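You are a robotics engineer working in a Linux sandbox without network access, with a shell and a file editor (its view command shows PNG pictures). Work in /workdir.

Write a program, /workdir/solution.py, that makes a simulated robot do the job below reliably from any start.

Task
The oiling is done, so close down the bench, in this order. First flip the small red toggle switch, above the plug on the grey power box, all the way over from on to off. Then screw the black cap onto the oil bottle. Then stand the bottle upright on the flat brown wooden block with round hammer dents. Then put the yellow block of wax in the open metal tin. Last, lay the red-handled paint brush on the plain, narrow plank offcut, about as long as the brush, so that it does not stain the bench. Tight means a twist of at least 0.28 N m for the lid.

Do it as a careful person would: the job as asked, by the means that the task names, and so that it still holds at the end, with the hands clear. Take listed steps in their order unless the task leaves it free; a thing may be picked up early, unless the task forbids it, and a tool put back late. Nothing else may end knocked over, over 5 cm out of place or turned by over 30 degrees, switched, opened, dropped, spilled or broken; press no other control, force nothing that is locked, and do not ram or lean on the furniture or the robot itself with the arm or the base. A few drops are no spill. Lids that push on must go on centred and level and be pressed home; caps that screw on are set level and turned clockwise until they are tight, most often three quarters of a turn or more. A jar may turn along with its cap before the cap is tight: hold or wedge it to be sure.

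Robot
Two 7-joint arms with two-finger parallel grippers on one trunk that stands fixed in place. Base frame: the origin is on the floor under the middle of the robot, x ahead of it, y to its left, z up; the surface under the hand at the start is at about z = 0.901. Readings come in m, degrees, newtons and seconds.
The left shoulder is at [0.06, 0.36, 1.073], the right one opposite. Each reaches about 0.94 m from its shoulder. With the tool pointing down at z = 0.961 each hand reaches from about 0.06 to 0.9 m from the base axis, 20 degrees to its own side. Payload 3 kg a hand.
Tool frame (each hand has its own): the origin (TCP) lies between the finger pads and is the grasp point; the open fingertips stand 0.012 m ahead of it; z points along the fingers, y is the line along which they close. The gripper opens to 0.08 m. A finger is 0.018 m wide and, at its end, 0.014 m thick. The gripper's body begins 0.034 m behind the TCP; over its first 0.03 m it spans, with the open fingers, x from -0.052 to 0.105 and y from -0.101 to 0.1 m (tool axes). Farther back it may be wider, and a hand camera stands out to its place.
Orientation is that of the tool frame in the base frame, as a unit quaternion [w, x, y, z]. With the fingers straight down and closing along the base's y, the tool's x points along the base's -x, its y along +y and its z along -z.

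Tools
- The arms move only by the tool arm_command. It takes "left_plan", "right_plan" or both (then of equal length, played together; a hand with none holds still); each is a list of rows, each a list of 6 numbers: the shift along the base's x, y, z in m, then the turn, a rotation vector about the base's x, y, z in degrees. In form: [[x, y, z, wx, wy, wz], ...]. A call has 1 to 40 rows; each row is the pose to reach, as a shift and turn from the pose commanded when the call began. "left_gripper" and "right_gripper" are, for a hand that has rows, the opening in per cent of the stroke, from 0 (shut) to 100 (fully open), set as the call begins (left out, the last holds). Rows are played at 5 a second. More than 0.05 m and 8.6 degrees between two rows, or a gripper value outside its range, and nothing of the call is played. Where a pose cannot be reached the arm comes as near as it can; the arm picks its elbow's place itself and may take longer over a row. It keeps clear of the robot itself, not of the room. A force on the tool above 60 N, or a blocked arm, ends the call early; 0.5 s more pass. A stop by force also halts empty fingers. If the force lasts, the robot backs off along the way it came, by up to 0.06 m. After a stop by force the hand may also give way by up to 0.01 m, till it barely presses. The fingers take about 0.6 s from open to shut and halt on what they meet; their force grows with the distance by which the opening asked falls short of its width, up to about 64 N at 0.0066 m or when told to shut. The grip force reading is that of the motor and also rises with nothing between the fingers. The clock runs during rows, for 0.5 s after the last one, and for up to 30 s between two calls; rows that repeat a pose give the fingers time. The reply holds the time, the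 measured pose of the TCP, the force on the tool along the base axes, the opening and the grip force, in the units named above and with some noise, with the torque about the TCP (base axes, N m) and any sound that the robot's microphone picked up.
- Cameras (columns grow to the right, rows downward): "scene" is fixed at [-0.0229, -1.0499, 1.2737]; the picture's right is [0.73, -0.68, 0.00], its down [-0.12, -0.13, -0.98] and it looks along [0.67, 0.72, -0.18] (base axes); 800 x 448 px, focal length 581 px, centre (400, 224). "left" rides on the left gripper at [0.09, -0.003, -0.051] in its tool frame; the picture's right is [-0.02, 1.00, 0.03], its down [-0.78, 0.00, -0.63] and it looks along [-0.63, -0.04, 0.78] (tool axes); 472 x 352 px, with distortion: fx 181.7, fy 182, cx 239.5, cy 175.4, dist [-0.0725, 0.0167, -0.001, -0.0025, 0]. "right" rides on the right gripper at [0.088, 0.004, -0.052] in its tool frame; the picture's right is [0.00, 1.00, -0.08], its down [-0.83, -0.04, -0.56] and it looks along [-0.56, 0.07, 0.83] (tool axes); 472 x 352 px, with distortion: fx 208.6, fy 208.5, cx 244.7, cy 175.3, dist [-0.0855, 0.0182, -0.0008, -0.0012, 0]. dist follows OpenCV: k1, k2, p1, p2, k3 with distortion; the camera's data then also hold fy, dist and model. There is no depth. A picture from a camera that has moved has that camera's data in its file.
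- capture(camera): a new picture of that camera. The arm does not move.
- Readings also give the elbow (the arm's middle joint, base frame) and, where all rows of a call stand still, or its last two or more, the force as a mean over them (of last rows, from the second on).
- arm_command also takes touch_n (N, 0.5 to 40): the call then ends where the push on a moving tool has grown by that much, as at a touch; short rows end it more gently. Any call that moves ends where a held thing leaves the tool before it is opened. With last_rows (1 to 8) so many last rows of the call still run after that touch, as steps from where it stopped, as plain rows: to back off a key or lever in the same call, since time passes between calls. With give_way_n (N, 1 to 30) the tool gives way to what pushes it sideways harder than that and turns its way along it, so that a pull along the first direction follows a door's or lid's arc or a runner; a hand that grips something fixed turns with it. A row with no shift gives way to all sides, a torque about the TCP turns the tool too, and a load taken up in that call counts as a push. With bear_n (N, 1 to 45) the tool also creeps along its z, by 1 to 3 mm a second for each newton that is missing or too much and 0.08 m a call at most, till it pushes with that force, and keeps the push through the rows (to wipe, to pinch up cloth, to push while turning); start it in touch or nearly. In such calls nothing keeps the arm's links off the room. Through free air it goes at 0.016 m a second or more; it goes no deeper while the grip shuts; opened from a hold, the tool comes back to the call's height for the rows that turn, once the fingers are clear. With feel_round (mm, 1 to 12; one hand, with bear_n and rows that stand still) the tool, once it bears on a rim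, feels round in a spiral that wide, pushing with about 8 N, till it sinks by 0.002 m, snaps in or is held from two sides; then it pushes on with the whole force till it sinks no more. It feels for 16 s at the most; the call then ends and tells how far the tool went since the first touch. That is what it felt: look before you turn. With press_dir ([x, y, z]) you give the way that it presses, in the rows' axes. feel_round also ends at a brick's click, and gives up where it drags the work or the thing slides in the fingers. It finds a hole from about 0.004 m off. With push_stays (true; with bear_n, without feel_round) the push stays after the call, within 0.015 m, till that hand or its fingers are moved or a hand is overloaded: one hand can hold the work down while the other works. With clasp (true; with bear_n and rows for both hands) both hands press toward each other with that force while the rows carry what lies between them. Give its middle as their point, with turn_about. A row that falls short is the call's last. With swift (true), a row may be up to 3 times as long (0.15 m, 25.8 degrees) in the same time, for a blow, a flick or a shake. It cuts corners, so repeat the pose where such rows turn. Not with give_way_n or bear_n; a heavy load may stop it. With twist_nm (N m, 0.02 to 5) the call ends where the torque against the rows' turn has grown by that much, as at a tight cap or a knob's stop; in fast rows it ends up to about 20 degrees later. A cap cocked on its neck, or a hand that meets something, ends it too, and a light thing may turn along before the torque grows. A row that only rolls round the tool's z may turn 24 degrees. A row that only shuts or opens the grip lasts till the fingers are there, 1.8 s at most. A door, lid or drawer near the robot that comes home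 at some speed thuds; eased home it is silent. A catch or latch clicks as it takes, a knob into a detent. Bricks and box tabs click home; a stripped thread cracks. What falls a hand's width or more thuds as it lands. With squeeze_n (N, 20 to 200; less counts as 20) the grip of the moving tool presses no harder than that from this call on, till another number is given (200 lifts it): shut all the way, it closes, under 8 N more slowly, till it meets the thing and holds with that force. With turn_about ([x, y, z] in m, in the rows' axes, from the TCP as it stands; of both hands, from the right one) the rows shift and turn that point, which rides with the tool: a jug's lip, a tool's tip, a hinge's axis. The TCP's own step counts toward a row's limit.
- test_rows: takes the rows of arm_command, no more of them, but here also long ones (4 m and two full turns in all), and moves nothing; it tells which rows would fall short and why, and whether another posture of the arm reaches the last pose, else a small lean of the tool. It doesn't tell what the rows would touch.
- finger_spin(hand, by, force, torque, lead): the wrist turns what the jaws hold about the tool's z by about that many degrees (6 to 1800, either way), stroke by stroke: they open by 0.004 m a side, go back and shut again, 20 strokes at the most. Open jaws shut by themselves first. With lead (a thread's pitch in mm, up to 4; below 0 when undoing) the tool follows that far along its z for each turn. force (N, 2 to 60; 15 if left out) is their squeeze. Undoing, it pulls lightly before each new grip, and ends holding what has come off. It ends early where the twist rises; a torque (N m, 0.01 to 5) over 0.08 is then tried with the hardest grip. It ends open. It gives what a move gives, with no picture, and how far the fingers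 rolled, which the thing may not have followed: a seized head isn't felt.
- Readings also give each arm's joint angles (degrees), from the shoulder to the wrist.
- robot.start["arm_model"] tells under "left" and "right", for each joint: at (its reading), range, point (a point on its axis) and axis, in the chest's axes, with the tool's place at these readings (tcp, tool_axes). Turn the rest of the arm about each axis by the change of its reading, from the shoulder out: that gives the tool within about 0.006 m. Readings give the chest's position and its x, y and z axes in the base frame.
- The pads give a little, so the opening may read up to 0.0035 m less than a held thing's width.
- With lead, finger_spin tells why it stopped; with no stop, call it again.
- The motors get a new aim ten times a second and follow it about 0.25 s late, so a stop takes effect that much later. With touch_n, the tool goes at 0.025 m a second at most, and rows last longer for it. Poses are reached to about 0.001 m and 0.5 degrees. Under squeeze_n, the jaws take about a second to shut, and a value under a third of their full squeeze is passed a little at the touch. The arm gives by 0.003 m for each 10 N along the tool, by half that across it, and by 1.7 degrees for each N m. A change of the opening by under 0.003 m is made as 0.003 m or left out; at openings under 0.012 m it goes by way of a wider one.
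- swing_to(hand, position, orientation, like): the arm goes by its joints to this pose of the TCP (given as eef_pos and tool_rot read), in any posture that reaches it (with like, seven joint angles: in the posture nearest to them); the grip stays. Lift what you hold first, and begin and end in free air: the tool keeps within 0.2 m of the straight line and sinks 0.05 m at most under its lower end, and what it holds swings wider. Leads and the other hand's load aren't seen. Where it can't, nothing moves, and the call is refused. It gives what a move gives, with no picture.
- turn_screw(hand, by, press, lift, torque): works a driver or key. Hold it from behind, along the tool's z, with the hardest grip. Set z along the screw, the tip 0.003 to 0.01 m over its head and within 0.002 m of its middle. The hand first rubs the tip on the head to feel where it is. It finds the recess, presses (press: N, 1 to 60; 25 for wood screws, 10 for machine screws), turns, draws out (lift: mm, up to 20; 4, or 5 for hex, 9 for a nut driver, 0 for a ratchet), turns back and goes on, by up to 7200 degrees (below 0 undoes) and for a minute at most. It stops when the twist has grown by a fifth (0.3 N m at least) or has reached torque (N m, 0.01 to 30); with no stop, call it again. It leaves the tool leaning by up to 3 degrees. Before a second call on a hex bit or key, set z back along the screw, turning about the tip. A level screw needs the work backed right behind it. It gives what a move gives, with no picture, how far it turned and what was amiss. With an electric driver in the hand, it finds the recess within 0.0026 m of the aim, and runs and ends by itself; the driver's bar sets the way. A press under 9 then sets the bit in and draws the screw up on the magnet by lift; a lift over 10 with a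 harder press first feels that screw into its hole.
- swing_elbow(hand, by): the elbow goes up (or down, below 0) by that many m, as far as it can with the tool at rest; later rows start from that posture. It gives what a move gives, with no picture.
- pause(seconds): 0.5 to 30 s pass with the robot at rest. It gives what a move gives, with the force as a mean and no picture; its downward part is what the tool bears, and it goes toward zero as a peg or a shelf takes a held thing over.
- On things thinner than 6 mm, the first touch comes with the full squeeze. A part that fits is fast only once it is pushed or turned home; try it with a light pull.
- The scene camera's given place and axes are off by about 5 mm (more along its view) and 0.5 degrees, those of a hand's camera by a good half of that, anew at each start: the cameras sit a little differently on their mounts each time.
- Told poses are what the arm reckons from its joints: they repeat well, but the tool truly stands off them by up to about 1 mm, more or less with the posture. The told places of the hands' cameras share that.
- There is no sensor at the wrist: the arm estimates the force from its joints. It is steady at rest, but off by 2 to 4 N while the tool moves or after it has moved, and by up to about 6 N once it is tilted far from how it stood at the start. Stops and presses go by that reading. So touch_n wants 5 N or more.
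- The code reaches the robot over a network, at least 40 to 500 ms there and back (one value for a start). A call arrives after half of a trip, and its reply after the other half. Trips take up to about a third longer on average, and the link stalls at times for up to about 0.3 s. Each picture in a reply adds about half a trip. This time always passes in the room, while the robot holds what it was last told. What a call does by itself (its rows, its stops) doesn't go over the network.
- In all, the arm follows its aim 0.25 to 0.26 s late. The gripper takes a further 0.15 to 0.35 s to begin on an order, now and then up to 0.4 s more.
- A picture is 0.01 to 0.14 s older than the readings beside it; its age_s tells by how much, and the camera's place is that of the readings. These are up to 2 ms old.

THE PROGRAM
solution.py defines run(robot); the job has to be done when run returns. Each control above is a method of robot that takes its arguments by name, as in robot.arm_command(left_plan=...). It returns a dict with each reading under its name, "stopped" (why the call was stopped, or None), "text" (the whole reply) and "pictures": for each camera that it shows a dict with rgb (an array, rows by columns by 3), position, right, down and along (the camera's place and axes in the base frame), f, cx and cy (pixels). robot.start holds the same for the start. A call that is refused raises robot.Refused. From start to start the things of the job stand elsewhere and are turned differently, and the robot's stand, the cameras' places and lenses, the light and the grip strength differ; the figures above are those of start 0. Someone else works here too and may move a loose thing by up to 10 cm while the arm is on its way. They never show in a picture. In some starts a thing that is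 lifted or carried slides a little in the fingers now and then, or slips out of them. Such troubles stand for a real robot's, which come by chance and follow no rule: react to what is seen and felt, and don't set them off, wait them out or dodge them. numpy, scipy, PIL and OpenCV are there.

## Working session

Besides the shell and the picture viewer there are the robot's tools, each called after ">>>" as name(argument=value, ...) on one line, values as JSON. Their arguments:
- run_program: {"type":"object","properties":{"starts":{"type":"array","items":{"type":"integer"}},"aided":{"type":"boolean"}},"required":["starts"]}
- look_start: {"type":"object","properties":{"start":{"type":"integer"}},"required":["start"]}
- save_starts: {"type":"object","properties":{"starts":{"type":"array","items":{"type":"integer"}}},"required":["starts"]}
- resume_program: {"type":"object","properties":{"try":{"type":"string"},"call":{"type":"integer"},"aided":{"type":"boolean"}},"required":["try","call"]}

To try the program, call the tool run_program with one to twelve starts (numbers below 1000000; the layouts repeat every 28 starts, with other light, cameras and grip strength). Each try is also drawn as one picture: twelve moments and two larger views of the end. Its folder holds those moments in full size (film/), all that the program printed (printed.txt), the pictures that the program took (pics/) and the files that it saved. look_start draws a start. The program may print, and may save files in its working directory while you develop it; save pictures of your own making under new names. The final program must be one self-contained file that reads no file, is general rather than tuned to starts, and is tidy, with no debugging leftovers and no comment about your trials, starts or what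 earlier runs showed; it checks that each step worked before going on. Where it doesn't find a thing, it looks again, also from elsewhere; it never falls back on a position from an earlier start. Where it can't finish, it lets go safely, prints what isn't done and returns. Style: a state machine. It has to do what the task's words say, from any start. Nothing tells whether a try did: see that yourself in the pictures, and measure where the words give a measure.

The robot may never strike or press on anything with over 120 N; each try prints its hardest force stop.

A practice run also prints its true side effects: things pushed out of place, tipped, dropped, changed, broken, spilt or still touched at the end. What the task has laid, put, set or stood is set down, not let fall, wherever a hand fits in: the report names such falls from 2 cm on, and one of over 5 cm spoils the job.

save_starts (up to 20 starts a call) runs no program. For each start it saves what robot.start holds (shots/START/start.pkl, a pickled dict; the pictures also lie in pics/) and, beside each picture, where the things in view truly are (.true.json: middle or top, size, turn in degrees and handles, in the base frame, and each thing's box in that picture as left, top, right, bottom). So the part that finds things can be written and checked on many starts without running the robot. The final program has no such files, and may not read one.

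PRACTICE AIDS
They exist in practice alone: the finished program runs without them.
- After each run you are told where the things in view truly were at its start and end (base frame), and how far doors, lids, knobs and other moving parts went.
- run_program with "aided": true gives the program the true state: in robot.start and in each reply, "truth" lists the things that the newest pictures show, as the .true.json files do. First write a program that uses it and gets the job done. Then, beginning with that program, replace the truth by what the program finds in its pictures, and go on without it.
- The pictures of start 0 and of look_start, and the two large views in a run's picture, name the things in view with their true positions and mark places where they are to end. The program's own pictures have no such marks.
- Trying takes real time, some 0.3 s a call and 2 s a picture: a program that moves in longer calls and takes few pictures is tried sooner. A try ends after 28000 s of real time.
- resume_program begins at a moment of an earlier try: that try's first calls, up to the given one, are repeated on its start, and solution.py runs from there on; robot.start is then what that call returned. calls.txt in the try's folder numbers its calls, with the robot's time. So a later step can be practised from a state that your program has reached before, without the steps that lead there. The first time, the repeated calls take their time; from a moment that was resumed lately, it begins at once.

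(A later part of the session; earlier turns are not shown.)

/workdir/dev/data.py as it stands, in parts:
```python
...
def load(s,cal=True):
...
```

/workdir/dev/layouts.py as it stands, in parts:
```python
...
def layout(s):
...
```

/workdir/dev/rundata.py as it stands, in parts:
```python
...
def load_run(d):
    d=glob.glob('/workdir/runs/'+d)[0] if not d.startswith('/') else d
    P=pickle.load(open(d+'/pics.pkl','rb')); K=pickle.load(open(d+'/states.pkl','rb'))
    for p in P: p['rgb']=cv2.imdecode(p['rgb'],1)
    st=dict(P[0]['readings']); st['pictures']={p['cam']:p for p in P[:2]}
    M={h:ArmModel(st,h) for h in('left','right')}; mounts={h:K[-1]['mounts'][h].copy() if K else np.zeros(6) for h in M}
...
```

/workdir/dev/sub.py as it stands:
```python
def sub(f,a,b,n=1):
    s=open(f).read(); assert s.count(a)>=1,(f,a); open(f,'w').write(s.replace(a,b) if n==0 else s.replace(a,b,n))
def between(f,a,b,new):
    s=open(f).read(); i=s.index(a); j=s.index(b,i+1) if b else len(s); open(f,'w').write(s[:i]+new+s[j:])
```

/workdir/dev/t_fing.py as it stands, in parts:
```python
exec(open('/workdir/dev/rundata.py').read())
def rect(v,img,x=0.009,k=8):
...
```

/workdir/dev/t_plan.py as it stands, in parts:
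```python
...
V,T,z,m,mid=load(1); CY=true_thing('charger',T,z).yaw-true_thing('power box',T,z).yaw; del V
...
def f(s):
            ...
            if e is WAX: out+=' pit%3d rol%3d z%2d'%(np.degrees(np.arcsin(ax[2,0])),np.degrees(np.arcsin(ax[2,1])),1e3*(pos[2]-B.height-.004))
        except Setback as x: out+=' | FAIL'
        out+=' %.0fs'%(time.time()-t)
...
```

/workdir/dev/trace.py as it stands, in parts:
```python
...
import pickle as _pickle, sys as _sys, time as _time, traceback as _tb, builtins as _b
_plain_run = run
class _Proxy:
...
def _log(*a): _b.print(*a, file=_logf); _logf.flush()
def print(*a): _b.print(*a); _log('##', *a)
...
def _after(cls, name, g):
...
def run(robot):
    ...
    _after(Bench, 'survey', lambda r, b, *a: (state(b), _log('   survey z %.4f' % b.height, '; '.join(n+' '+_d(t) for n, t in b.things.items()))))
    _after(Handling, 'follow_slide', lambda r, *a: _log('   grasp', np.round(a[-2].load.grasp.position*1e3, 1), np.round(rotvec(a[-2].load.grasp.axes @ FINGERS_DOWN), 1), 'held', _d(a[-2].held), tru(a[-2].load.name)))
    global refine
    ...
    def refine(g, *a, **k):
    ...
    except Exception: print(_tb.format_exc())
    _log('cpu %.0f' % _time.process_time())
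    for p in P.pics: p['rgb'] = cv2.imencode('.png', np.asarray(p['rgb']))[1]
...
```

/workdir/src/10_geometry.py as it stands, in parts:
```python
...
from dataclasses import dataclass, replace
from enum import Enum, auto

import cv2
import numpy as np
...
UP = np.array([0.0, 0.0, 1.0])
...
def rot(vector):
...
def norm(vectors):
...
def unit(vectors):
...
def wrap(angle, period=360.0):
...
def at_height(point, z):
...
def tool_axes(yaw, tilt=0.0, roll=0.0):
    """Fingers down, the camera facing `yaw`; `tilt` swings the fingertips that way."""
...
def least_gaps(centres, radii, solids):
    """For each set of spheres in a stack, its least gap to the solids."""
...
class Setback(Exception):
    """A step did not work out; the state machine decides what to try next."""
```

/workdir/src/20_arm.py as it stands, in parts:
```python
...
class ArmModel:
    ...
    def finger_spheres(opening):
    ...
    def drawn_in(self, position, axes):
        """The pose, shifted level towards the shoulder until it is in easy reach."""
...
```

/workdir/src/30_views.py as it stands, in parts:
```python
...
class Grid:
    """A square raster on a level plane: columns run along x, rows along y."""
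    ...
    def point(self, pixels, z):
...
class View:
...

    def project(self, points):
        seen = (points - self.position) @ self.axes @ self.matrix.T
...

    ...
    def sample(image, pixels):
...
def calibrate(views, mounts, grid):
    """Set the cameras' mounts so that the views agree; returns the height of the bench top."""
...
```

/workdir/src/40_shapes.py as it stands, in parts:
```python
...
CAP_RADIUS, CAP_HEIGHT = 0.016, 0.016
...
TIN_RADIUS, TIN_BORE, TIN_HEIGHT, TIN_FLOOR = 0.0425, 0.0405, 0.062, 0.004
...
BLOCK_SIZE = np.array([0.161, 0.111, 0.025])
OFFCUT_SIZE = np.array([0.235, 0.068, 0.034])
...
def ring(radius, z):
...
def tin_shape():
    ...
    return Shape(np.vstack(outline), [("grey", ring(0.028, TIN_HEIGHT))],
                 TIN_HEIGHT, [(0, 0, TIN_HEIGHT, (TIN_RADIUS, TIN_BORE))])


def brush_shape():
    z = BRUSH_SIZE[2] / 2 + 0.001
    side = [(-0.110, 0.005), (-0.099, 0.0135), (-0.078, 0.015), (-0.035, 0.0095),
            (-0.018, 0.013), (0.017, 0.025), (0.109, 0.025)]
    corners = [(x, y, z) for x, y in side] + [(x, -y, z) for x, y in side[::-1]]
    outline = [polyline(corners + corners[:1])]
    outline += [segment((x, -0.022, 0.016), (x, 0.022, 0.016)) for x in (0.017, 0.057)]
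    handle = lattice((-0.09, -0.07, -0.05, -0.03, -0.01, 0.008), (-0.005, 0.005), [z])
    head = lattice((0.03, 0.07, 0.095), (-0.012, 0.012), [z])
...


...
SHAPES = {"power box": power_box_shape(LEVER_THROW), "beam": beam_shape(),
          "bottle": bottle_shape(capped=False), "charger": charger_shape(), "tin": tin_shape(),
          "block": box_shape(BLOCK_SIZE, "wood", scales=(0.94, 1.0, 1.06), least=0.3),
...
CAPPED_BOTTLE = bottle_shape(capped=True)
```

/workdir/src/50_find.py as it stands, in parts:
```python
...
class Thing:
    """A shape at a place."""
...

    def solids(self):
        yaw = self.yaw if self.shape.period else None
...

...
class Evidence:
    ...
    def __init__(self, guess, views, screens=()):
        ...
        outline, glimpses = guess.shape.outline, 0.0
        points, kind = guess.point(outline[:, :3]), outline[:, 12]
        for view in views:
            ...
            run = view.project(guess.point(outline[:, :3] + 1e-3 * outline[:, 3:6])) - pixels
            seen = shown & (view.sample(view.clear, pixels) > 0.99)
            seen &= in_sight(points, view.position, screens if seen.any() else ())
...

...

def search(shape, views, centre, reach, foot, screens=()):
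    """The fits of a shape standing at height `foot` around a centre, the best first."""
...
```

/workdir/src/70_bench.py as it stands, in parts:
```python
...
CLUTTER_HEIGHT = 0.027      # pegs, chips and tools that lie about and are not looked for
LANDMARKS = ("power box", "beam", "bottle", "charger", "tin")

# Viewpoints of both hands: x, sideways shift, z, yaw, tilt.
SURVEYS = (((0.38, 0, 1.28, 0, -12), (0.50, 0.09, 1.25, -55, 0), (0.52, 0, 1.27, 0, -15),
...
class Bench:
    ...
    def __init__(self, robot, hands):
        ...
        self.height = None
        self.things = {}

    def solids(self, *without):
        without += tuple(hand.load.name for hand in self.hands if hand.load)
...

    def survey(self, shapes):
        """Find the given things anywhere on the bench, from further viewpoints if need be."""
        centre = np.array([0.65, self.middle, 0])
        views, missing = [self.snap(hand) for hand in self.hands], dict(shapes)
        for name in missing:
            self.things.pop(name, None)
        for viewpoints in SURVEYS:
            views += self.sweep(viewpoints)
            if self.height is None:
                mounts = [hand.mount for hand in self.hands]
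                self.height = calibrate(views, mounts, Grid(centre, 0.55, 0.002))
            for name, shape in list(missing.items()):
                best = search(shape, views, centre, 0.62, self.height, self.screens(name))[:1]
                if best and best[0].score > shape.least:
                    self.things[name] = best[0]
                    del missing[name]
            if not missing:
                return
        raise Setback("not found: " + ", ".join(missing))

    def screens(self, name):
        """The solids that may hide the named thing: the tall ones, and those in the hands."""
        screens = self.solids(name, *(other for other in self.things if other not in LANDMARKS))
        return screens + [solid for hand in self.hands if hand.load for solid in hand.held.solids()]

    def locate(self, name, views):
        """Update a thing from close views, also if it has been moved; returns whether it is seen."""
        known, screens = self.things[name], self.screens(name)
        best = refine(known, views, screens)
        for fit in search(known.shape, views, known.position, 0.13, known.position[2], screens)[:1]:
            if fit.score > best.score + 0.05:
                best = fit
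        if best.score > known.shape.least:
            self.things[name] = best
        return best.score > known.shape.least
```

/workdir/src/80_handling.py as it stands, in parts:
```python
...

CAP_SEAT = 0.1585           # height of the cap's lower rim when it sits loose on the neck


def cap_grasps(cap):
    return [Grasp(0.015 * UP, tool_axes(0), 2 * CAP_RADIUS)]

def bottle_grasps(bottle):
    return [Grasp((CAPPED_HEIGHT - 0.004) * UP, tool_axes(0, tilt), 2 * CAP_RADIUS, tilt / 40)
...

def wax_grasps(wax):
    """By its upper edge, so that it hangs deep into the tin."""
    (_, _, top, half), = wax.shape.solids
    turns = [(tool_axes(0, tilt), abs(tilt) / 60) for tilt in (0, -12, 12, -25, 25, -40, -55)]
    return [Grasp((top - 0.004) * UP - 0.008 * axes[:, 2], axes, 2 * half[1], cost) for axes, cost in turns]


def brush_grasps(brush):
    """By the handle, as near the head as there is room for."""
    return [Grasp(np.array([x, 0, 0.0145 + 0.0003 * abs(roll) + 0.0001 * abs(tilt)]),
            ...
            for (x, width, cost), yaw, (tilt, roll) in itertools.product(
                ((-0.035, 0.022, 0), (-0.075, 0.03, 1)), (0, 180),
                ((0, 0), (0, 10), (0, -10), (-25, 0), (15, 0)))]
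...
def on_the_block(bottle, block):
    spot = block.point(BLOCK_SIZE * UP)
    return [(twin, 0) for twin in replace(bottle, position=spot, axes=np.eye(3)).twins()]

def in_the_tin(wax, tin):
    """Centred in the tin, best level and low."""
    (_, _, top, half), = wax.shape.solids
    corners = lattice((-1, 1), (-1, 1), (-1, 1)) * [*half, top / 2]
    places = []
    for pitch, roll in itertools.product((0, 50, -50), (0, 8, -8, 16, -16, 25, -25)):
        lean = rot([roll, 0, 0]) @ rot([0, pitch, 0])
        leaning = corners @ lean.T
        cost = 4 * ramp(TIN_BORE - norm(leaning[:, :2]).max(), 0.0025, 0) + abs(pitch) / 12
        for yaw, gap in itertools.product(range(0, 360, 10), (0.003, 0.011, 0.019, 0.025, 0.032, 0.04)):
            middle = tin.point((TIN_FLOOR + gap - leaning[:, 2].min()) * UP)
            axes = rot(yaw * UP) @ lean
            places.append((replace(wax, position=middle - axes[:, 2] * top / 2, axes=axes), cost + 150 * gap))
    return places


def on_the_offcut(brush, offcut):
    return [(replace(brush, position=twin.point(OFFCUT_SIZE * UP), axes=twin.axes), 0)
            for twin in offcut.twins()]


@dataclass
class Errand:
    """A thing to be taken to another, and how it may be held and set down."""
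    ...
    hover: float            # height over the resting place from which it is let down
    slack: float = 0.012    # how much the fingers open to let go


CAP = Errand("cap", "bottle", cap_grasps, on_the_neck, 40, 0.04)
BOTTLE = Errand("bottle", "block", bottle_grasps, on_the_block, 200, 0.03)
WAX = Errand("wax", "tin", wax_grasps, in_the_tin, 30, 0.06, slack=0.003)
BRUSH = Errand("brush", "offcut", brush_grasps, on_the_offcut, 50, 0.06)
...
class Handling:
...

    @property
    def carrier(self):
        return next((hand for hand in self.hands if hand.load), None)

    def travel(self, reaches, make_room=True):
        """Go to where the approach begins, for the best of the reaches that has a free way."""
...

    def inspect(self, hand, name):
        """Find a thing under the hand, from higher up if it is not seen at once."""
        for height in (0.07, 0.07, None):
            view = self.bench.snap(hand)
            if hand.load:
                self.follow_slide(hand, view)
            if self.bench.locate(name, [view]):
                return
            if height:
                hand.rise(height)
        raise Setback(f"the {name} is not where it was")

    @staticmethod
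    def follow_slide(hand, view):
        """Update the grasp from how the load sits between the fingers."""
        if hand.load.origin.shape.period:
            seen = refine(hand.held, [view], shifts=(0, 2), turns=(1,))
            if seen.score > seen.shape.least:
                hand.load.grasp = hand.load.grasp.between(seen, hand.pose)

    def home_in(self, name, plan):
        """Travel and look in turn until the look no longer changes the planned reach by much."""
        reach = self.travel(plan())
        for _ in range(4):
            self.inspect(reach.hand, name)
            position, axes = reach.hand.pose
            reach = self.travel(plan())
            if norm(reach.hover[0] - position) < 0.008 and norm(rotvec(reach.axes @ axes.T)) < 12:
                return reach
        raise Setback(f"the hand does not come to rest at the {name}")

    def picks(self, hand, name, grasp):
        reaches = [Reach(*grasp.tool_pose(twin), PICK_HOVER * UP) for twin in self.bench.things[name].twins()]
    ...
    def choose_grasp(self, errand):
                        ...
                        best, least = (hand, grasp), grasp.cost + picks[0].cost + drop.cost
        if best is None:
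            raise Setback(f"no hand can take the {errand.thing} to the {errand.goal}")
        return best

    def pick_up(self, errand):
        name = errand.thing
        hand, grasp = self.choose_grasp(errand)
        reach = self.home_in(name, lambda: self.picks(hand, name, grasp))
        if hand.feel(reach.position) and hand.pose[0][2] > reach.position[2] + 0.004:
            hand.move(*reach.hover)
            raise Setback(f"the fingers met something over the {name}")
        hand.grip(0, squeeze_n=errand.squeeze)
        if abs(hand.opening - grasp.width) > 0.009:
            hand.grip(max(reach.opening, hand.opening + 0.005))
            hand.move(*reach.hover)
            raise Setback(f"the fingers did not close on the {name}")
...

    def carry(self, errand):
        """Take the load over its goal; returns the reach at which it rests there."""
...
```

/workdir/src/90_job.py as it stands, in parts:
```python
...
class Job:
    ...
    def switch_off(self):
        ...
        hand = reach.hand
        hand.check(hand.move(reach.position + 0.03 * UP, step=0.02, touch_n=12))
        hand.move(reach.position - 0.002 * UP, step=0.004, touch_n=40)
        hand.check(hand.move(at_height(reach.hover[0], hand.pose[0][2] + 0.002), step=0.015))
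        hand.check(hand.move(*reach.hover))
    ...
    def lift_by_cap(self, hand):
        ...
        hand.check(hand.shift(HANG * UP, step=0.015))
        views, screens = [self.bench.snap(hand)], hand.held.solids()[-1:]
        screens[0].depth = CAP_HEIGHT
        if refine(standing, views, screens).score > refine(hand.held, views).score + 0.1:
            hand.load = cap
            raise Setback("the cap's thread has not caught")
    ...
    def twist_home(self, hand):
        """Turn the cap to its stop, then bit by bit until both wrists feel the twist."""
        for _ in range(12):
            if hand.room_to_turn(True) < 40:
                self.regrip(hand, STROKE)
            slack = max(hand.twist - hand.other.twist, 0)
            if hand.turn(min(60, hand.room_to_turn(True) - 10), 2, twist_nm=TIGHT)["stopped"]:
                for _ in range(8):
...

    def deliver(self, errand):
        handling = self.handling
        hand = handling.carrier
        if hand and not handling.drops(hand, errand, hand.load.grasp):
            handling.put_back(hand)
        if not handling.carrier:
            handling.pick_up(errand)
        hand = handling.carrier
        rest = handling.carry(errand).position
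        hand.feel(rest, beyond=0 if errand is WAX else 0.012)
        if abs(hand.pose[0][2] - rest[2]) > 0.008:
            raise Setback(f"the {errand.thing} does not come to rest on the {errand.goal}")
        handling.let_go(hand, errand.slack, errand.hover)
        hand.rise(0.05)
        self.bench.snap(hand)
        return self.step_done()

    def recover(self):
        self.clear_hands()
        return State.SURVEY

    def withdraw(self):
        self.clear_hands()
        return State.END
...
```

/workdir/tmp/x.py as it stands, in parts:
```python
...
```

```bash
cd /workdir
cat > dev/lg.sh <<'E'
#!/bin/bash
# usage: dev/lg.sh RUN from to  (line numbers) or dev/lg.sh RUN pattern before after
f=$(ls -d /workdir/runs/$1)/log.txt
if [[ $2 =~ ^[0-9]+$ ]]; then sed -n "$2,$3p" $f; else grep -m${5:-1} -B${3:-6} -A${4:-0} -- "$2" $f; fi | sed 's/STOP the force.*/STOP/; s/STOP the torque.*/STOPT/; s/touch_n: 7.0//; s/  */ /g; s/gripper: [0-9.]*//; s/<travel<home_in//; s/inspect<home_in<//' | cut -c1-170
E
chmod +x dev/lg.sh; sed -i 's/^_plain_run = run/_plain_run = run; np.set_printoptions(suppress=True)/' dev/trace.py
dev/lg.sh 014_start10 "##" 6; echo; dev/lg.sh 014_start11 "##" 8 2; echo;  dev/lg.sh 014_start9 "## LAY" 5 1; echo; dev/lg.sh 014_start7 "## LAY" 12 | grep -v refine;  dev/lg.sh 014_start5 "## STOW" 12 | grep snap
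```

```text
18 t24 l go<travel<park n16 p331.3,499.7,1299.8 o80.1 F-1,-2,-0 Mz-0.03 q25,-51,-27,121,-22,106,1  
19 t27 r go n8 p817.3,-567.8,1142.7 o0.0 F-1,-1,-0 Mz0.34 q-4,24,-12,92,-55,24,73  
20 snap#12 r switch_off
 locate power box True [ 872.1 -619. 900.5] yaw-43 s0.33 
21 t28 r go n1 p819.9,-570.2,1143.0 o0.0 F-0,-1,0 Mz0.22 q-5,24,-12,91,-53,24,72  
22 t31 r move<switch_off n3 p854.3,-602.9,1142.2 o0.0 F-2,-1,-0 Mz0.25 q touch_n: 12 STOP
## SWITCH_OFF: the right arm was stopped: stopped in row 3 (right hand): the force on the tool changed by as much as was asked; the commanded pose now lies on the row's l

 refine follow_slide [522.2 -36.6 995.3] yaw-129 s0.33
 grasp [-74.7 -0. 13.7] [ 0. 0.4 179.9] held [522.2 -36.6 995.3] yaw-129 s0.47 true [ 519. -37. 1004.] yaw-130.0
 locate offcut False [521.9 -36.9 901. ] yaw51 s0.51 true [523. -36. 919.] yaw-129.0
95 t151 r move<rise<inspect n3 p569.3,20.5,1079.1 o30.2 F2,-1,-1 Mz-0.02 q 
96 snap#25 r carry<deliver<lay_brush
 refine follow_slide [ 522.5 -37.2 1066.8] yaw-129 s0.35
 grasp [-74.3 -0. 12.4] [1.000e-01 4.000e-01 1.799e+02] held [ 522.5 -37.2 1066.8] yaw-129 s0.47 true [ 520. -38. 1074.] yaw-130.0
 locate offcut True [510.2 -16.3 901. ] yaw140 s0.35 true [523. -36. 919.] yaw-129.0
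## LAY_BRUSH: there is no free way to the work
97 t152 r move<rise<clear_hands n2 p569.1,21.1,1129.1 o30.2 F2,0,-3 Mz0.03 q 
98 t157 r go<travel<put_back n22 p707.1,-624.0,963.4 o30.2 F0,2,0 Mz0.02 q-5,34,-22,88,15,60,8 

128 t219 r go n12 p435.9,-186.5,1003.5 o23.2 F-1,1,-0 Mz-0.09 q1,-20,21,150,22,49,-3 
129 snap#38 r carry<deliver<lay_brush
 refine follow_slide [ 470.5 -181.2 989.2] yaw9 s0.20
 grasp [-35. -0. 14.4] [10.1 0.4 -0. ] held [ 470.5 -181.2 989.2] yaw9 s0.39 true [ 475. -180. 994.] yaw8.0
 locate offcut True [ 470.6 -181.7 895. ] yaw9 s0.53 true [ 471. -181. 912.] yaw-171.0
## LAY_BRUSH: there is no free way to the work
130 t220 r move<rise<clear_hands n2 p436.3,-187.2,1053.6 o23.2 F1,4,-1 Mz-0.11 q 

 grasp [-34.6 -0.1 18.3] [ 0.3 15.8 -179.1] held [ 400.1 -22.1 1003.7] yaw-31 s0.50 true [ 404. -23. 1012.] yaw-33.0
 locate offcut False [401.2 -22.9 910.2] yaw149 s0.52 true [401. -23. 927.] yaw-31.0
151 t262 r move<rise<inspect n3 p370.5,-4.0,1093.3 o23.1 F0,1,0 Mz-0.03 q 
152 snap#45 r carry<deliver<lay_brush
 grasp [-35.6 -0.1 18.2] [ 0.4 15.8 -179.1] held [ 400.8 -22.5 1074.9] yaw-31 s0.50 true [ 404. -23. 1082.] yaw-33.0
 locate offcut False [401.2 -22.9 910.2] yaw149 s0.52 true [401. -23. 927.] yaw-31.0
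153 t264 r move<rise<inspect n3 p370.9,-4.0,1162.7 o23.1 F1,1,0 Mz-0.01 q 
154 snap#46 r carry<deliver<lay_brush
 grasp [-36.2 -0.1 16.5] [ 2.3 15.8 -179. ] held [ 401.4 -22.6 1145.3] yaw-31 s0.50 true [ 404. -23. 1152.] yaw-32.0
 locate offcut False [401.2 -22.9 910.2] yaw149 s0.52 true [401. -23. 927.] yaw-31.0
## LAY_BRUSH: the offcut is not where it was
92 snap#22 r carry<deliver<stow_wax
94 snap#23 r carry<deliver<stow_wax
```

```bash
cd /workdir && python dev/rundata.py 014_start10:12 014_start11:24,25 014_start7:44,46 014_start5:22; grep -h "survey z" runs/014_start10/log.txt | cut -c1-100; python - <<'E'
exec(open('/workdir/dev/layouts.py').read())
import re
for s in range(1,13):
    st,th,z=layout(s); L=open(f'/workdir/runs/014_start{s}/log.txt').read()
    b=th['power box']; f=lambda m:(np.array(m.group(1).split(),float)-b.position*1e3)@b.axes
    print(s,'survey',f(re.search(r'power box \[(.*?)\]',L)),'close',f(re.search(r'locate power box True \[(.*?)\]',L)),'taps',L.count('feel<tap_onto'), re.findall(r'refine lift_by_cap.*(s[\d.-]+)',L), re.findall(r'refine switch_off.*(s[\d.-]+)',L), re.findall(r'turn<twist_home.*?Mz([\d.-]+)',L))
E
```

```text
   survey z 0.9005 power box [ 869.8 -617.   900.5] yaw-43 s0.40; beam [ 966.9 -273.1  900.5] yaw44 
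   survey z 0.9005 power box [ 872.1 -619.   900.5] yaw-43 s0.33; beam [ 966.9 -273.1  900.5] yaw44 
1 survey [1.5 1.3 0.2] close [-0.1  0.6  0.2] taps 4 ['s0.09', 's0.36'] ['s0.44', 's0.00'] ['0.14', '0.22', '0.45', '0.80', '0.43']
2 survey [ 1.2  1.4 -0.9] close [ 0.1  0.3 -0.9] taps 0 [] ['s0.20', 's0.08'] []
3 survey [-0.3  0.5 -0.1] close [-0.1  0.2 -0.1] taps 1 ['s0.11', 's0.40'] ['s0.46', 's0.00'] ['0.16', '0.43', '0.55', '0.72', '0.95', '0.72']
4 survey [ 0.4  1.  -1.4] close [-2.7  1.2 -1.4] taps 9 ['s0.08', 's0.42'] ['s0.44', 's0.00'] ['-0.22', '-0.16', '0.12', '0.11', '0.11', '0.18', '0.14', '0.34', '0.56', '0.22', '0.19', '0.33', '0.57', '1.01', '1.10', '0.87']
5 survey [-0.2  0.1  1.1] close [-2.9  0.   1.1] taps 3 ['s0.11', 's0.32'] ['s0.46', 's0.00'] ['-0.03', '0.14', '0.21', '0.16', '0.17', '0.19', '0.31', '0.46', '0.68', '0.30']
6 survey [ 1.3 -0.7 -0.1] close [ 0.9 -0.9 -0.1] taps 1 ['s0.08', 's0.39'] ['s0.44', 's0.00'] ['0.05', '0.10', '0.53', '0.52', '0.52', '0.42', '0.42', '0.44', '0.43', '0.04', '-0.12', '0.11', '0.32', '0.60', '0.64', '0.62', '0.64', '0.65', '0.32', '0.31', '0.61', '0.90', '0.89', '0.87', '0.85', '0.85', '0.88', '0.93', '0.51', '0.14', '-0.02', '0.16', '0.31', '0.60', '0.94', '0.95', '0.87', '0.92', '0.42', '0.33', '0.52', '0.77', '0.99', '0.93', '0.93', '0.85', '0.91', '0.58', '0.07', '0.38', '0.55', '0.61', '0.83', '0.44']
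7 survey [0.5 1.1 0.2] close [0.1 0.6 0.2] taps 4 ['s0.07', 's0.42'] ['s0.41', 's0.00'] ['-0.01', '0.11', '0.44', '0.18']
8 survey [ 2.9 -1.1  0. ] close [-2.3 -0.7  0. ] taps 0 [] ['s0.46', 's0.00'] []
9 survey [ 0.1 -0.1  0. ] close [ 1.1 -0.4  0. ] taps 1 ['s0.08', 's0.34'] ['s0.42', 's0.00'] ['0.21', '0.23', '0.45', '0.84', '0.46']
10 survey [ 3.4  2.1 -0.5] close [ 6.4  2.3 -0.5] taps 0 [] [] []
11 survey [ 1.9 -0.5 -1. ] close [-3.  -1.5 -1. ] taps 1 ['s0.07', 's0.43'] ['s0.38', 's0.15'] ['0.14', '0.40', '0.68', '0.38']
12 survey [-2.6  1.9  4. ] close [0.4 1.9 4. ] taps 15 ['s0.11', 's0.38'] ['s0.51', 's0.00'] ['0.37', '0.43', '0.63', '0.96', '0.55']
```

View /workdir/tmp/a.png

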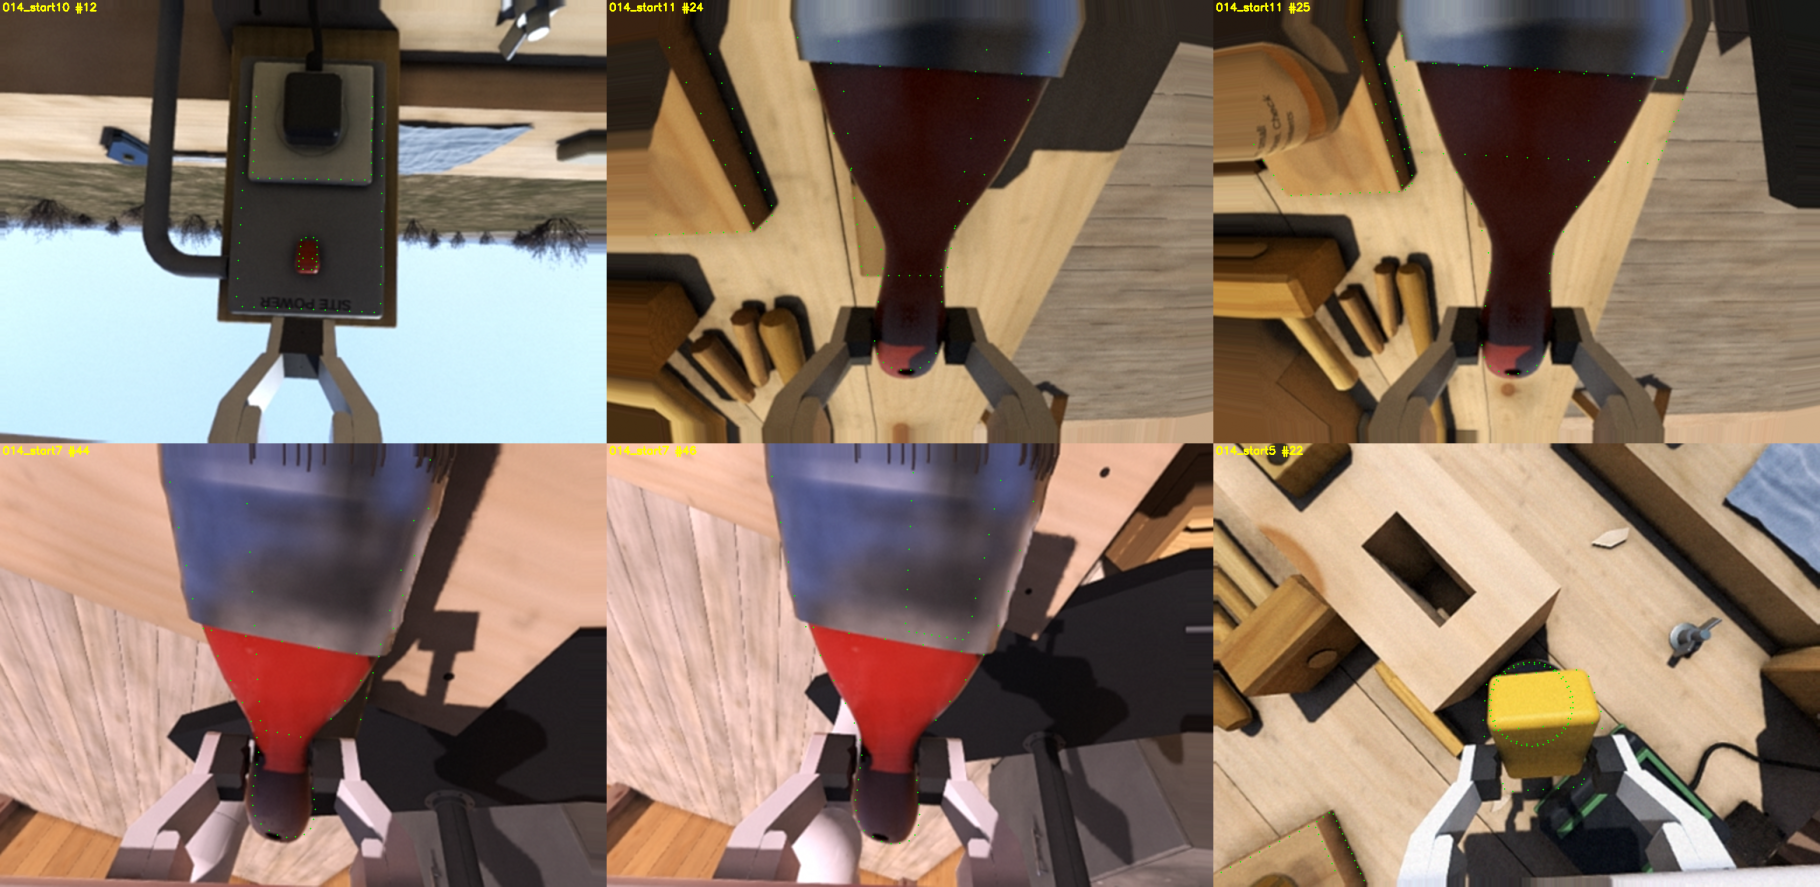

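```bash
cd /workdir && cat > dev/replay.py <<'E'
exec(open('/workdir/dev/rundata.py').read())
class FakeRobot:
    def __init__(s,st): s.start=st
def replay(run,i):
    """bench, handling as they were after picture i"""
    V,K,m=load_run(run); d=glob.glob('/workdir/runs/'+run)[0]; P=pickle.load(open(d+'/pics.pkl','rb'))
    st=dict(P[0]['readings']); st['pictures']={p['cam']:p for p in P[:2]}
    rb=FakeRobot(st); rd=dict(P[i]['readings']); H=[Hand(rb,rd,x) for x in('left','right')]; H[0].other,H[1].other=H[1],H[0]
    B=Bench(rb,H); k=[k for k in K if k['pic']<=i][-1]; B.height=k['height']
    sh=lambda n: CAPPED_BOTTLE if n=='bottle' and 'cap' not in k['things'] else SHAPES[n]
    B.things={n:Thing(sh(n),*t) for n,t in k['things'].items()}
    for n,t in k['held'].items():
        h=H[P[i]['cam']=='right']; h.load=Load(n,B.things[n],Grasp(0,0,h.opening).between(Thing(sh(n),*t),h.pose))
    return B,Handling(B),V
E
cat > tmp/q.py <<'E'
exec(open('/workdir/dev/replay.py').read())
np.set_printoptions(precision=3)
B,W,V=replay('014_start9',38); h=W.carrier; print(h.model.low,h.model.high)
D=W.drops(h,BRUSH,h.load.grasp); print(len(D))
for p,c in on_the_offcut(B.things['brush'],B.things['offcut']):
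    pos,ax=h.load.grasp.tool_pose(p)
    for sp in (h.model.finger_spheres(0.034),h.model.body): print(least_gaps((pos+sp[:,:3]@ax.T)[None],sp[:,3],B.solids()))
E
python tmp/q.py; grep "feel<tap" runs/014_start12/log.txt | cut -d' ' -f6,8 | tr '\n' ' '; grep "locate bottle\|locate cap\|grasp" runs/014_start12/log.txt | head -5; grep "stroke<" runs/014_start12/log.txt | grep -v regrip | cut -d' ' -f6,8,9; grep "feel<tap" runs/014_start4/log.txt | cut -d' ' -f6 | tr '\n' ' ';  grep "locate bottle" runs/014_start4/log.txt | head -3;  grep "stroke<" runs/014_start4/log.txt | grep -v regrip | cut -d' ' -f6,8,9
```

```text
[-160.  -95. -160.   10. -160.  -29. -205.] [160.  95. 160. 170. 160. 175. 115.]
0
[-0.002]
[0.043]
[-0.002]
[0.043]
p644.1,-314.6,1079.2 F2,1,2 p643.5,-312.6,1078.9 F0,1,1 p644.0,-313.9,1079.1 F1,0,2 p643.4,-314.2,1079.2 F2,1,2 p645.0,-313.7,1079.2 F1,-0,-0 p643.2,-315.7,1079.0 F0,1,2 p644.7,-314.7,1079.2 F1,0,1 p643.2,-313.6,1079.1 F2,-0,1 p642.0,-314.5,1079.1 F1,-1,1 p645.0,-312.5,1079.3 F0,0,1 p644.9,-315.7,1079.1 F2,0,0 p642.0,-313.2,1078.9 F-0,-1,1 p645.5,-314.4,1079.0 F1,0,2 p646.4,-312.7,1079.1 F1,0,1 p643.6,-310.3,1069.8 F1,-0,1    locate cap True [ 541.4 -281.6  897. ] yaw0 s0.32  true [ 541. -282.  901.] yaw19.0
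   grasp [-0.1 -0.1 14.4] [  0.4  -0.4 -44.9] held [ 641.4 -313.8 1095.6] yaw0 s0.32  true [ 641. -314. 1100.] yaw19.0
   locate bottle True [ 644.2 -313.7  897. ] yaw0 s0.23  true [ 643. -313.  977.] yaw119.0
   locate bottle True [ 643.3 -314.7  897. ] yaw0 s0.41  true [ 643. -313.  977.] yaw119.0
   grasp [  0.    0.  169.7] [-3.000e-01 -1.000e-01  1.246e+02] held [704.4 -82.7 950.2] yaw0 s0.41  true [ 703.  -83. 1030.] yaw90.0
p643.9,-311.1,1068.6 F1,3,2 Mz0.16
p643.7,-311.2,1067.5 F3,1,3 Mz0.21
p644.2,-310.7,1067.0 F-0,-2,2 Mz0.13
p407.1,303.1,1081.8 p408.8,303.4,1081.8 p408.2,302.2,1081.6 p408.0,304.5,1081.9 p405.9,304.3,1081.5 p407.2,301.7,1081.8 p406.3,302.2,1081.8 p406.8,304.5,1081.7 p409.5,301.3,1072.5    locate bottle True [406.8 302.6 897.6] yaw0 s0.34  true [409. 302. 983.] yaw-174.0
   locate bottle True [408.3 303.6 897.6] yaw0 s0.43  true [409. 302. 983.] yaw-174.0
p408.8,301.8,1072.1 F2,-2,3 Mz-0.03
p408.8,301.8,1070.7 F-0,-2,1 Mz-0.01
p409.0,301.9,1070.6 F1,-0,4 Mz-0.06
```

```bash
cd /workdir && python - <<'E'
exec(open('dev/sub.py').read())
f='src/30_views.py'
sub(f,'''    def project(self, points):''','''    def hide(self, points):
        """Mask what lies behind a thing with these outline points."""
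        pixels = self.project(points[(points - self.position) @ self.axes[:, 2] > 0.02])
        if len(pixels):
            cv2.fillConvexPoly(self.clear, cv2.convexHull(pixels.astype(np.int32)), 0)

    def shows(self, points):
        return self.sample(self.clear, self.project(points)) > 0.99

    def project(self, points):''')
f='src/40_shapes.py'
sub(f,'''(TIN_RADIUS, TIN_BORE))])''','''(TIN_RADIUS, TIN_BORE - 0.0035))])''')
sub(f,'''    side = [(-0.110, 0.005), (-0.099, 0.0135), (-0.078, 0.015), (-0.035, 0.0095),
            (-0.018, 0.013), (0.017, 0.025), (0.109, 0.025)]''','''    side = [(-0.112, 0.005), (-0.102, 0.0135), (-0.081, 0.015), (-0.038, 0.0095),
            (-0.021, 0.013), (0.014, 0.025), (0.106, 0.025)]''')
sub(f,'for x in (0.017, 0.057)]','for x in (0.014, 0.054)]')
sub(f,'-0.01, 0.008), (-0.005','-0.01, 0.005), (-0.005')
f='src/50_find.py'
sub(f,'''    def solids(self):''','''    @property
    def outline(self):
        return self.point(self.shape.outline[:, :3])

    def solids(self):''')
sub(f,'points, kind = guess.point(outline[:, :3]), outline[:, 12]','points, kind = guess.outline, outline[:, 12]')
sub(f,'seen = shown & (view.sample(view.clear, pixels) > 0.99)','seen = shown & view.shows(points)')
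f='src/70_bench.py'
between(f,'    def survey(self, shapes):',None,'''    def survey(self, shapes):
        """Find the given things anywhere on the bench, from further viewpoints if need be."""
        centre = np.array([0.65, self.middle, 0])
        views, missing = [self.snap(hand) for hand in self.hands], dict(shapes)
        for name in missing:
            self.things.pop(name, None)
        for viewpoints in SURVEYS:
            views += self.sweep(viewpoints)
            if self.height is None:
                mounts = [hand.mount for hand in self.hands]
                self.height = calibrate(views, mounts, Grid(centre, 0.55, 0.002))
            for name, shape in list(missing.items()):
                areas = [(at_height(centre, self.height), 0.62)]
                if name in self.handled:
                    areas += [(self.things[support].solids()[-1].top, 0.12)
                              for support in SUPPORTS if support in self.things]
                fits = [fit for middle, reach in areas
                        for fit in search(shape, views, middle, reach, self.screens(name))]
                if self.accept(name, fits, views):
                    del missing[name]
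            if not missing:
                return
        raise Setback("not found: " + ", ".join(missing))

    def screens(self, name):
        """The tall solids, which may hide the named thing."""
        return self.solids(name, *(other for other in self.things if other not in LANDMARKS))

    def locate(self, name, views):
        """Update a thing from close views, also if it has been moved; returns whether it is seen."""
        known, screens = self.things[name], self.screens(name)
        near = refine(known, views, screens)
        moved = search(known.shape, views, known.position, 0.13, screens)
        return self.accept(name, [near] + [fit for fit in moved if fit.score > near.score + 0.05], views)

    def accept(self, name, fits, views):
        """Take the best of the fits as the thing's place, if it is good enough."""
        fits = [fit for fit in fits if fit.score > fit.shape.least]
        if name == "wax" and self.wax_in_tin(views):
            fits = [Thing(SHAPES[name], self.things["tin"].point(TIN_FLOOR * UP), np.eye(3))]
        if fits:
            self.things[name] = max(fits, key=lambda fit: fit.score)
        return bool(fits)

    def wax_in_tin(self, views):
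        """In there it shows no outline, only its colour through the tin's mouth."""
        if "tin" not in self.things or "wax" not in self.handled:
            return False
        mouth = self.things["tin"].point(np.vstack([ring(r, TIN_HEIGHT) for r in (0.012, 0.022, 0.03)]))
        return any(np.mean(view.sample(view.colours["yellow"] * view.clear, view.project(mouth))
                           * in_sight(mouth, view.position, self.screens("tin"))) > 0.12 for view in views)
''')
sub(f,'''        self.things = {}
''','''        self.things = {}
        self.handled = set()
''')
sub(f,'''"charger", "tin")
''','''"charger", "tin")
SUPPORTS = ("block", "offcut", "charger")
''')
f='src/50_find.py'
between(f,'def search(',None,'''def search(shape, views, centre, reach, screens=()):
    """The best fits of a shape that stands on the level plane around a centre."""
    grid = Grid(centre, reach, 0.003 if reach > 0.25 else 0.002)
    guesses = (upright_candidates if shape.upright else candidates)(shape, views, grid, centre[2], 6)
    return [refine(guess, views, screens) for guess in guesses]


''')
f='src/80_handling.py'
between(f,'def cap_grasps','def bottle_grasps','''def pinch(point, axes, width, cost):
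    """The grasp that has the ends of the pads on a point."""
    return Grasp(np.array(point) - 0.008 * axes[:, 2], axes, width, cost)


def cap_grasps(cap):
    return [pinch([0, 0, 0.007], tool_axes(0), 2 * CAP_RADIUS, 0)]


def slanting_grasps(thing):
    """Any way to get a small thing out of a tight spot."""
    (_, _, top, half), = thing.shape.solids
    return [pinch([0, 0, top - depth], tool_axes(yaw, tilt, roll), 2 * radius,
                  abs(tilt) / 40 + abs(roll) / 10 - 200 * (depth - 0.008))
            for (yaw, radius), depth, tilt, roll in itertools.product(
                zip((0, 90), half[::-1]), (0.008, 0.004), (0, 8, 15, -25, -40, -55), (0, 10, -10))]


''')
between(f,'def wax_grasps','def brush_grasps','''def wax_grasps(wax):
    """Near the end that will be uppermost in the tin, with the hand leaning that way."""
    (_, _, top, half), = wax.shape.solids
    return [pinch([half[0] - 0.014, 0, top - depth], tool_axes(yaw, tilt), 2 * half[1], cost + abs(tilt) / 100)
            for (depth, cost), (yaw, tilt) in itertools.product(
                ((0.01, 0), (0.004, 1)), ((0, 0), (0, -12), (0, -25), (0, -40), (180, 0), (180, 12)))]


''')
sub(f,'((-0.035, 0.022, 0), (-0.075, 0.03, 1))','((-0.038, 0.022, 0), (-0.078, 0.03, 1))')
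sub(f,'spot = block.point(BLOCK_SIZE * UP)','spot = block.point(BLOCK_SIZE * UP) + LAST_GAP * UP')
between(f,'def in_the_tin','@dataclass\nclass Errand','''def in_the_tin(wax, tin):
    """One end first, as it is too tight a fit to go in level, and as low as the fingers get."""
    (_, _, top, _), = wax.shape.solids
    places = []
    for pitch, roll, yaw, gap in itertools.product((55, 65), (0, 12, -12), range(0, 360, 10),
                                                   np.arange(0.004, 0.04, 0.006)):
        axes = rot(yaw * UP) @ rot([0, -pitch, 0]) @ rot([roll, 0, 0])
        foot = tin.point((TIN_FLOOR + gap) * UP) - at_height(axes[:, 2] * top / 2, 0)
        foot[2] -= (wax.shape.outline[:, :3] @ axes[2]).min()
        places.append((replace(wax, position=foot, axes=axes), 60 * gap + (pitch - 55 + abs(roll)) / 15))
    return places


def on_the_offcut(thing, offcut, along=0.0):
    spot = offcut.point([along, 0, OFFCUT_SIZE[2]]) + LAST_GAP * UP
    turns = (0, 180) if thing.shape is SHAPES["brush"] else range(0, 360, 15)
    return [(replace(thing, position=spot, axes=offcut.axes @ rot(turn * UP)), 0) for turn in turns]


''')
sub(f,'loose on the neck\n','loose on the neck\nLAST_GAP = 0.004            # places are planned this high; the rest of the way is felt\n')
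between(f,'    def inspect(self','    @staticmethod\n    def follow_slide','''    def inspect(self, hand, name):
        """Find a thing under the hand, also from beside and higher up if it is hidden or not seen."""
        (position, axes), bench, views = hand.pose, self.bench, []
        for aside, height in ((0, 0), (0.08, 0.04), (-0.08, 0.04), (0, 0.12), (0.1, 0.14), (-0.1, 0.14)):
            if height:
                spot = hand.model.drawn_in(position + aside * axes[:, 1] + height * UP, axes)
                reaches = hand.feasible([Reach(*spot, np.zeros(3))], bench.solids(), bench.clutter, hand.opening)
                if not reaches:
                    continue
                self.travel(reaches)
            views.append(bench.snap(hand))
            if hand.load:
                self.follow_slide(hand, views[-1])
                views[-1].hide(hand.held.outline)
            if views[-1].shows(bench.things[name].outline).mean() > 0.55 and bench.locate(name, views):
                return
        raise Setback(f"the {name} is not where it was")

''')
between(f,'    def home_in(self','    def picks(','''    def home_in(self, name, plan):
        """Travel and look in turn until the thing is seen where it was expected."""
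        reach = self.travel(plan())
        for _ in range(4):
            expected = self.bench.things[name].position
            self.inspect(reach.hand, name)
            reach = self.travel(plan())
            if norm(self.bench.things[name].position - expected) < 0.008:
                return reach
        raise Setback(f"the {name} does not stay put")

''')
between(f,'        if best is None:','        reach = self.home_in(name','''        return best

    def pick_up(self, errand):
        """Take hold of the errand's thing, by way of the offcut if it lies in a tight spot."""
        name = errand.thing
        choice = self.choose_grasp(errand)
        if not choice and errand in (CAP, WAX):
            self.bring_out(errand)
            choice = self.choose_grasp(errand)
        if not choice:
            raise Setback(f"no hand can take the {name} to the {errand.goal}")
        hand, grasp = choice
''')
sub(f,'''        hand.grip(0, squeeze_n=errand.squeeze)
''','''        self.bench.handled.add(name)
        hand.grip(0, squeeze_n=errand.squeeze)
''')
between(f,'    def carry(self',None,'''    def bring_out(self, errand):
        """Lay the errand's thing on the offcut, away from the bottle."""
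        offcut, bottle = self.bench.things["offcut"], self.bench.things["bottle"]
        along = np.copysign(0.05, (offcut.position - bottle.position) @ offcut.axes[:, 0])
        detour = Errand(errand.thing, "offcut", slanting_grasps, partial(on_the_offcut, along=along),
                        errand.squeeze, 0.06)
        self.pick_up(detour)
        self.set_down(detour)

    def carry(self, errand):
        """Take the load over its goal; returns the reach at which it rests there."""
        hand = self.carrier
        return self.home_in(errand.goal, lambda: self.drops(hand, errand, hand.load.grasp))

    def set_down(self, errand):
        hand = self.carrier
        rest = self.carry(errand).position
        touched = hand.feel(rest, errand.beyond)
        if hand.pose[0][2] > rest[2] + errand.early or (errand.beyond and not touched):
            raise Setback(f"the {errand.thing} does not come to rest at the {errand.goal}")
        self.let_go(hand, errand.slack, errand.hover)

    def let_go(self, hand, slack, height):
        held = hand.held
        self.bench.things[hand.load.name] = replace(held, axes=rot(held.yaw * UP))
        hand.load = None
        hand.grip(hand.opening + slack + 0.002)
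        hand.shift(height * UP, step=0.015)

    def put_back(self, hand):
        """Set the load down where it was taken from."""
        load = hand.load
        place = replace(load.origin, position=load.origin.position + LAST_GAP * UP)
        reaches = [Reach(*load.grasp.tool_pose(twin), 0.05 * UP) for twin in place.twins()]
        reach = self.travel(hand.feasible(reaches, self.bench.solids(), self.bench.clutter, hand.opening))
        hand.feel(reach.position, beyond=0.02)
        self.let_go(hand, 0.005, 0.05)


''')
sub(f,'''to let go
''','''to let go
    beyond: float = 0.016   # how far under the planned place it is felt for
    early: float = 0.008    # how far over it a touch still counts as arriving
''')
sub(f,'0.06, slack=0.003)','0.07, slack=0.003, beyond=0.0, early=0.02)')
sub('src/10_geometry.py','from enum import Enum, auto\n','from enum import Enum, auto\nfrom functools import partial\n')
f='src/90_job.py'
between(f,'        hand.check(hand.move(reach.position + 0.03','        hand.check(hand.move(at_height(reach.hover','''        above = reach.position + reach.lead * UP
        if not hand.feel(above, beyond=0.022):
            raise Setback("the fingers do not find the face of the power box")
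        hand.shift(0.007 * unit(reach.hover[0] - above))
        hand.move(at_height(hand.pose[0], reach.position[2] - 0.002), step=0.004, touch_n=40)
''')
between(f,'        views, screens = [self.bench.snap(hand)], hand.held','            hand.load = cap','''        if refine(standing, [self.bench.snap(hand)]).score > standing.shape.least:
''')
sub(f,'''        for _ in range(12):
            if hand.room_to_turn(True) < 40:
                self.regrip(hand, STROKE)
            slack = max(hand.twist - hand.other.twist, 0)
''','''        slack = np.clip(hand.twist - hand.other.twist, 0, 0.2)
        for _ in range(12):
            if hand.room_to_turn(True) < 40:
                self.regrip(hand, STROKE)
''')
between(f,'    def deliver(self','    def recover','''    def deliver(self, errand):
        handling = self.handling
        hand = handling.carrier
        if hand and not handling.drops(hand, errand, hand.load.grasp):
            handling.put_back(hand)
        if not handling.carrier:
            if self.has_arrived(errand):
                return self.step_done()
            handling.pick_up(errand)
        hand = handling.carrier
        handling.set_down(errand)
        hand.rise(0.05)
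        handling.inspect(hand, errand.thing)
        if not self.has_arrived(errand):
            raise Setback(f"the {errand.thing} is not in its place")
        return self.step_done()

    def has_arrived(self, errand):
        thing, goal = self.bench.things[errand.thing], self.bench.things[errand.goal]
        askew = errand is BRUSH and abs(wrap(thing.yaw - goal.yaw, 180)) > 8
        return norm((thing.position - goal.position)[:2]) < 0.018 and not askew

''')
sub('dev/trace.py',"    _after(Handling, 'follow_slide'","""    def yel(r, b, views):
        if 'wax' in b.handled and 'tin' in b.things:
            mouth = b.things['tin'].point(np.vstack([ring(r, TIN_HEIGHT) for r in (0.012, 0.022, 0.03)]))
            _log('   yellow', r, np.round([np.mean(v.sample(v.colours['yellow']*v.clear, v.project(mouth))) for v in views], 2))
    _after(Bench, 'wax_in_tin', yel)
    _after(Handling, 'follow_slide'""")
sub('dev/trace.py',"    _log('cpu","    _log('END', [(n, P.T[n]['tilt'], P.T[n]['foot_top_z']) for n in ('beeswax block', 'open tin', 'lid', 'linseed oil bottle') if n in P.T])\n    _log('cpu")
sub('dev/t_plan.py',"except Setback","except TypeError")
E
dev/b.sh tmp/x.py; python dev/t_plan.py | cut -d'|' -f3 | cat -n | awk '{$1=$1-1};1'
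```

```text
0 r g0.0 p0.2 d1.5 -130/ 55 pit 55 rol 0 z36 4s
1 r g0.1 p0.1 d1.4 169/ 43 pit 55 rol 0 z36 2s
2 l g0.1 p0.2 d1.3 -110/ 43 pit 54 rol 0 z36 4s
3 r g0.1 p0.2 d1.4 40/ 43 pit 55 rol 0 z42 3s
4 l g1.1 p0.4 d0.9 -100/ 43 pit 54 rol 0 z30 2s
5 r g0.1 p0.3 d1.7 -170/ 43 pit 55 rol 0 z36 2s
6 r g0.0 p0.2 d1.6 -140/ 55 pit 55 rol 0 z36 1s
7 r g0.1 p0.1 d1.4 -170/ 43 pit 55 rol 0 z36 2s
8 r g1.2 p0.7 d1.1 10/ 30 pit 55 rol 0 z42 2s
9 r g0.1 p0.2 d1.3 -110/ 43 pit 54 rol 0 z36 2s
10 r g0.2 p0.3 d2.0 19/ 30 pit 55 rol 0 z36 2s
11 r g0.2 p0.3 d1.2 19/ 30 pit 55 rol 0 z36 3s
12 r g0.1 p0.4 d1.4 180/ 43 pit 55 rol 0 z36 2s
13 r g1.1 p0.5 d0.9 -70/ 43 pit 55 rol 0 z30 2s
14 r g1.1 p4.3 d1.0 -170/ 43 pit 55 rol 0 z30 1s
15 r g1.0 p1.1 d2.0 -140/ 65 pit 65 rol 0 z45 3s
16 r g0.1 p0.3 d1.4 180/ 43 pit 55 rol 0 z36 2s
17 r g0.1 p0.2 d1.3 -100/ 43 pit 54 rol 0 z36 3s
18 r g1.1 p0.7 d0.9 -100/ 43 pit 54 rol 0 z30 2s
19 r g0.1 p0.2 d1.3 -90/ 43 pit 55 rol 0 z36 2s
20 r g0.0 p0.3 d1.4 -100/ 55 pit 54 rol 0 z36 3s
21 l g0.0 p0.7 d1.4 -80/ 55 pit 55 rol 0 z36 2s
22 r g0.0 p0.2 d1.5 -140/ 55 pit 55 rol 0 z36 1s
23 r g0.2 p1.9 d1.2 -19/ 30 pit 55 rol 0 z36 1s
24 r g0.1 p0.1 d1.3 -110/ 43 pit 54 rol 0 z36 3s
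25 r g0.0 p0.1 d1.4 -50/ 55 pit 55 rol 0 z36 3s
26 r g1.1 p0.6 d0.9 -110/ 43 pit 54 rol 0 z30 3s
27 r g0.0 p0.2 d1.4 -110/ 55 pit 54 rol 0 z36 3s
```

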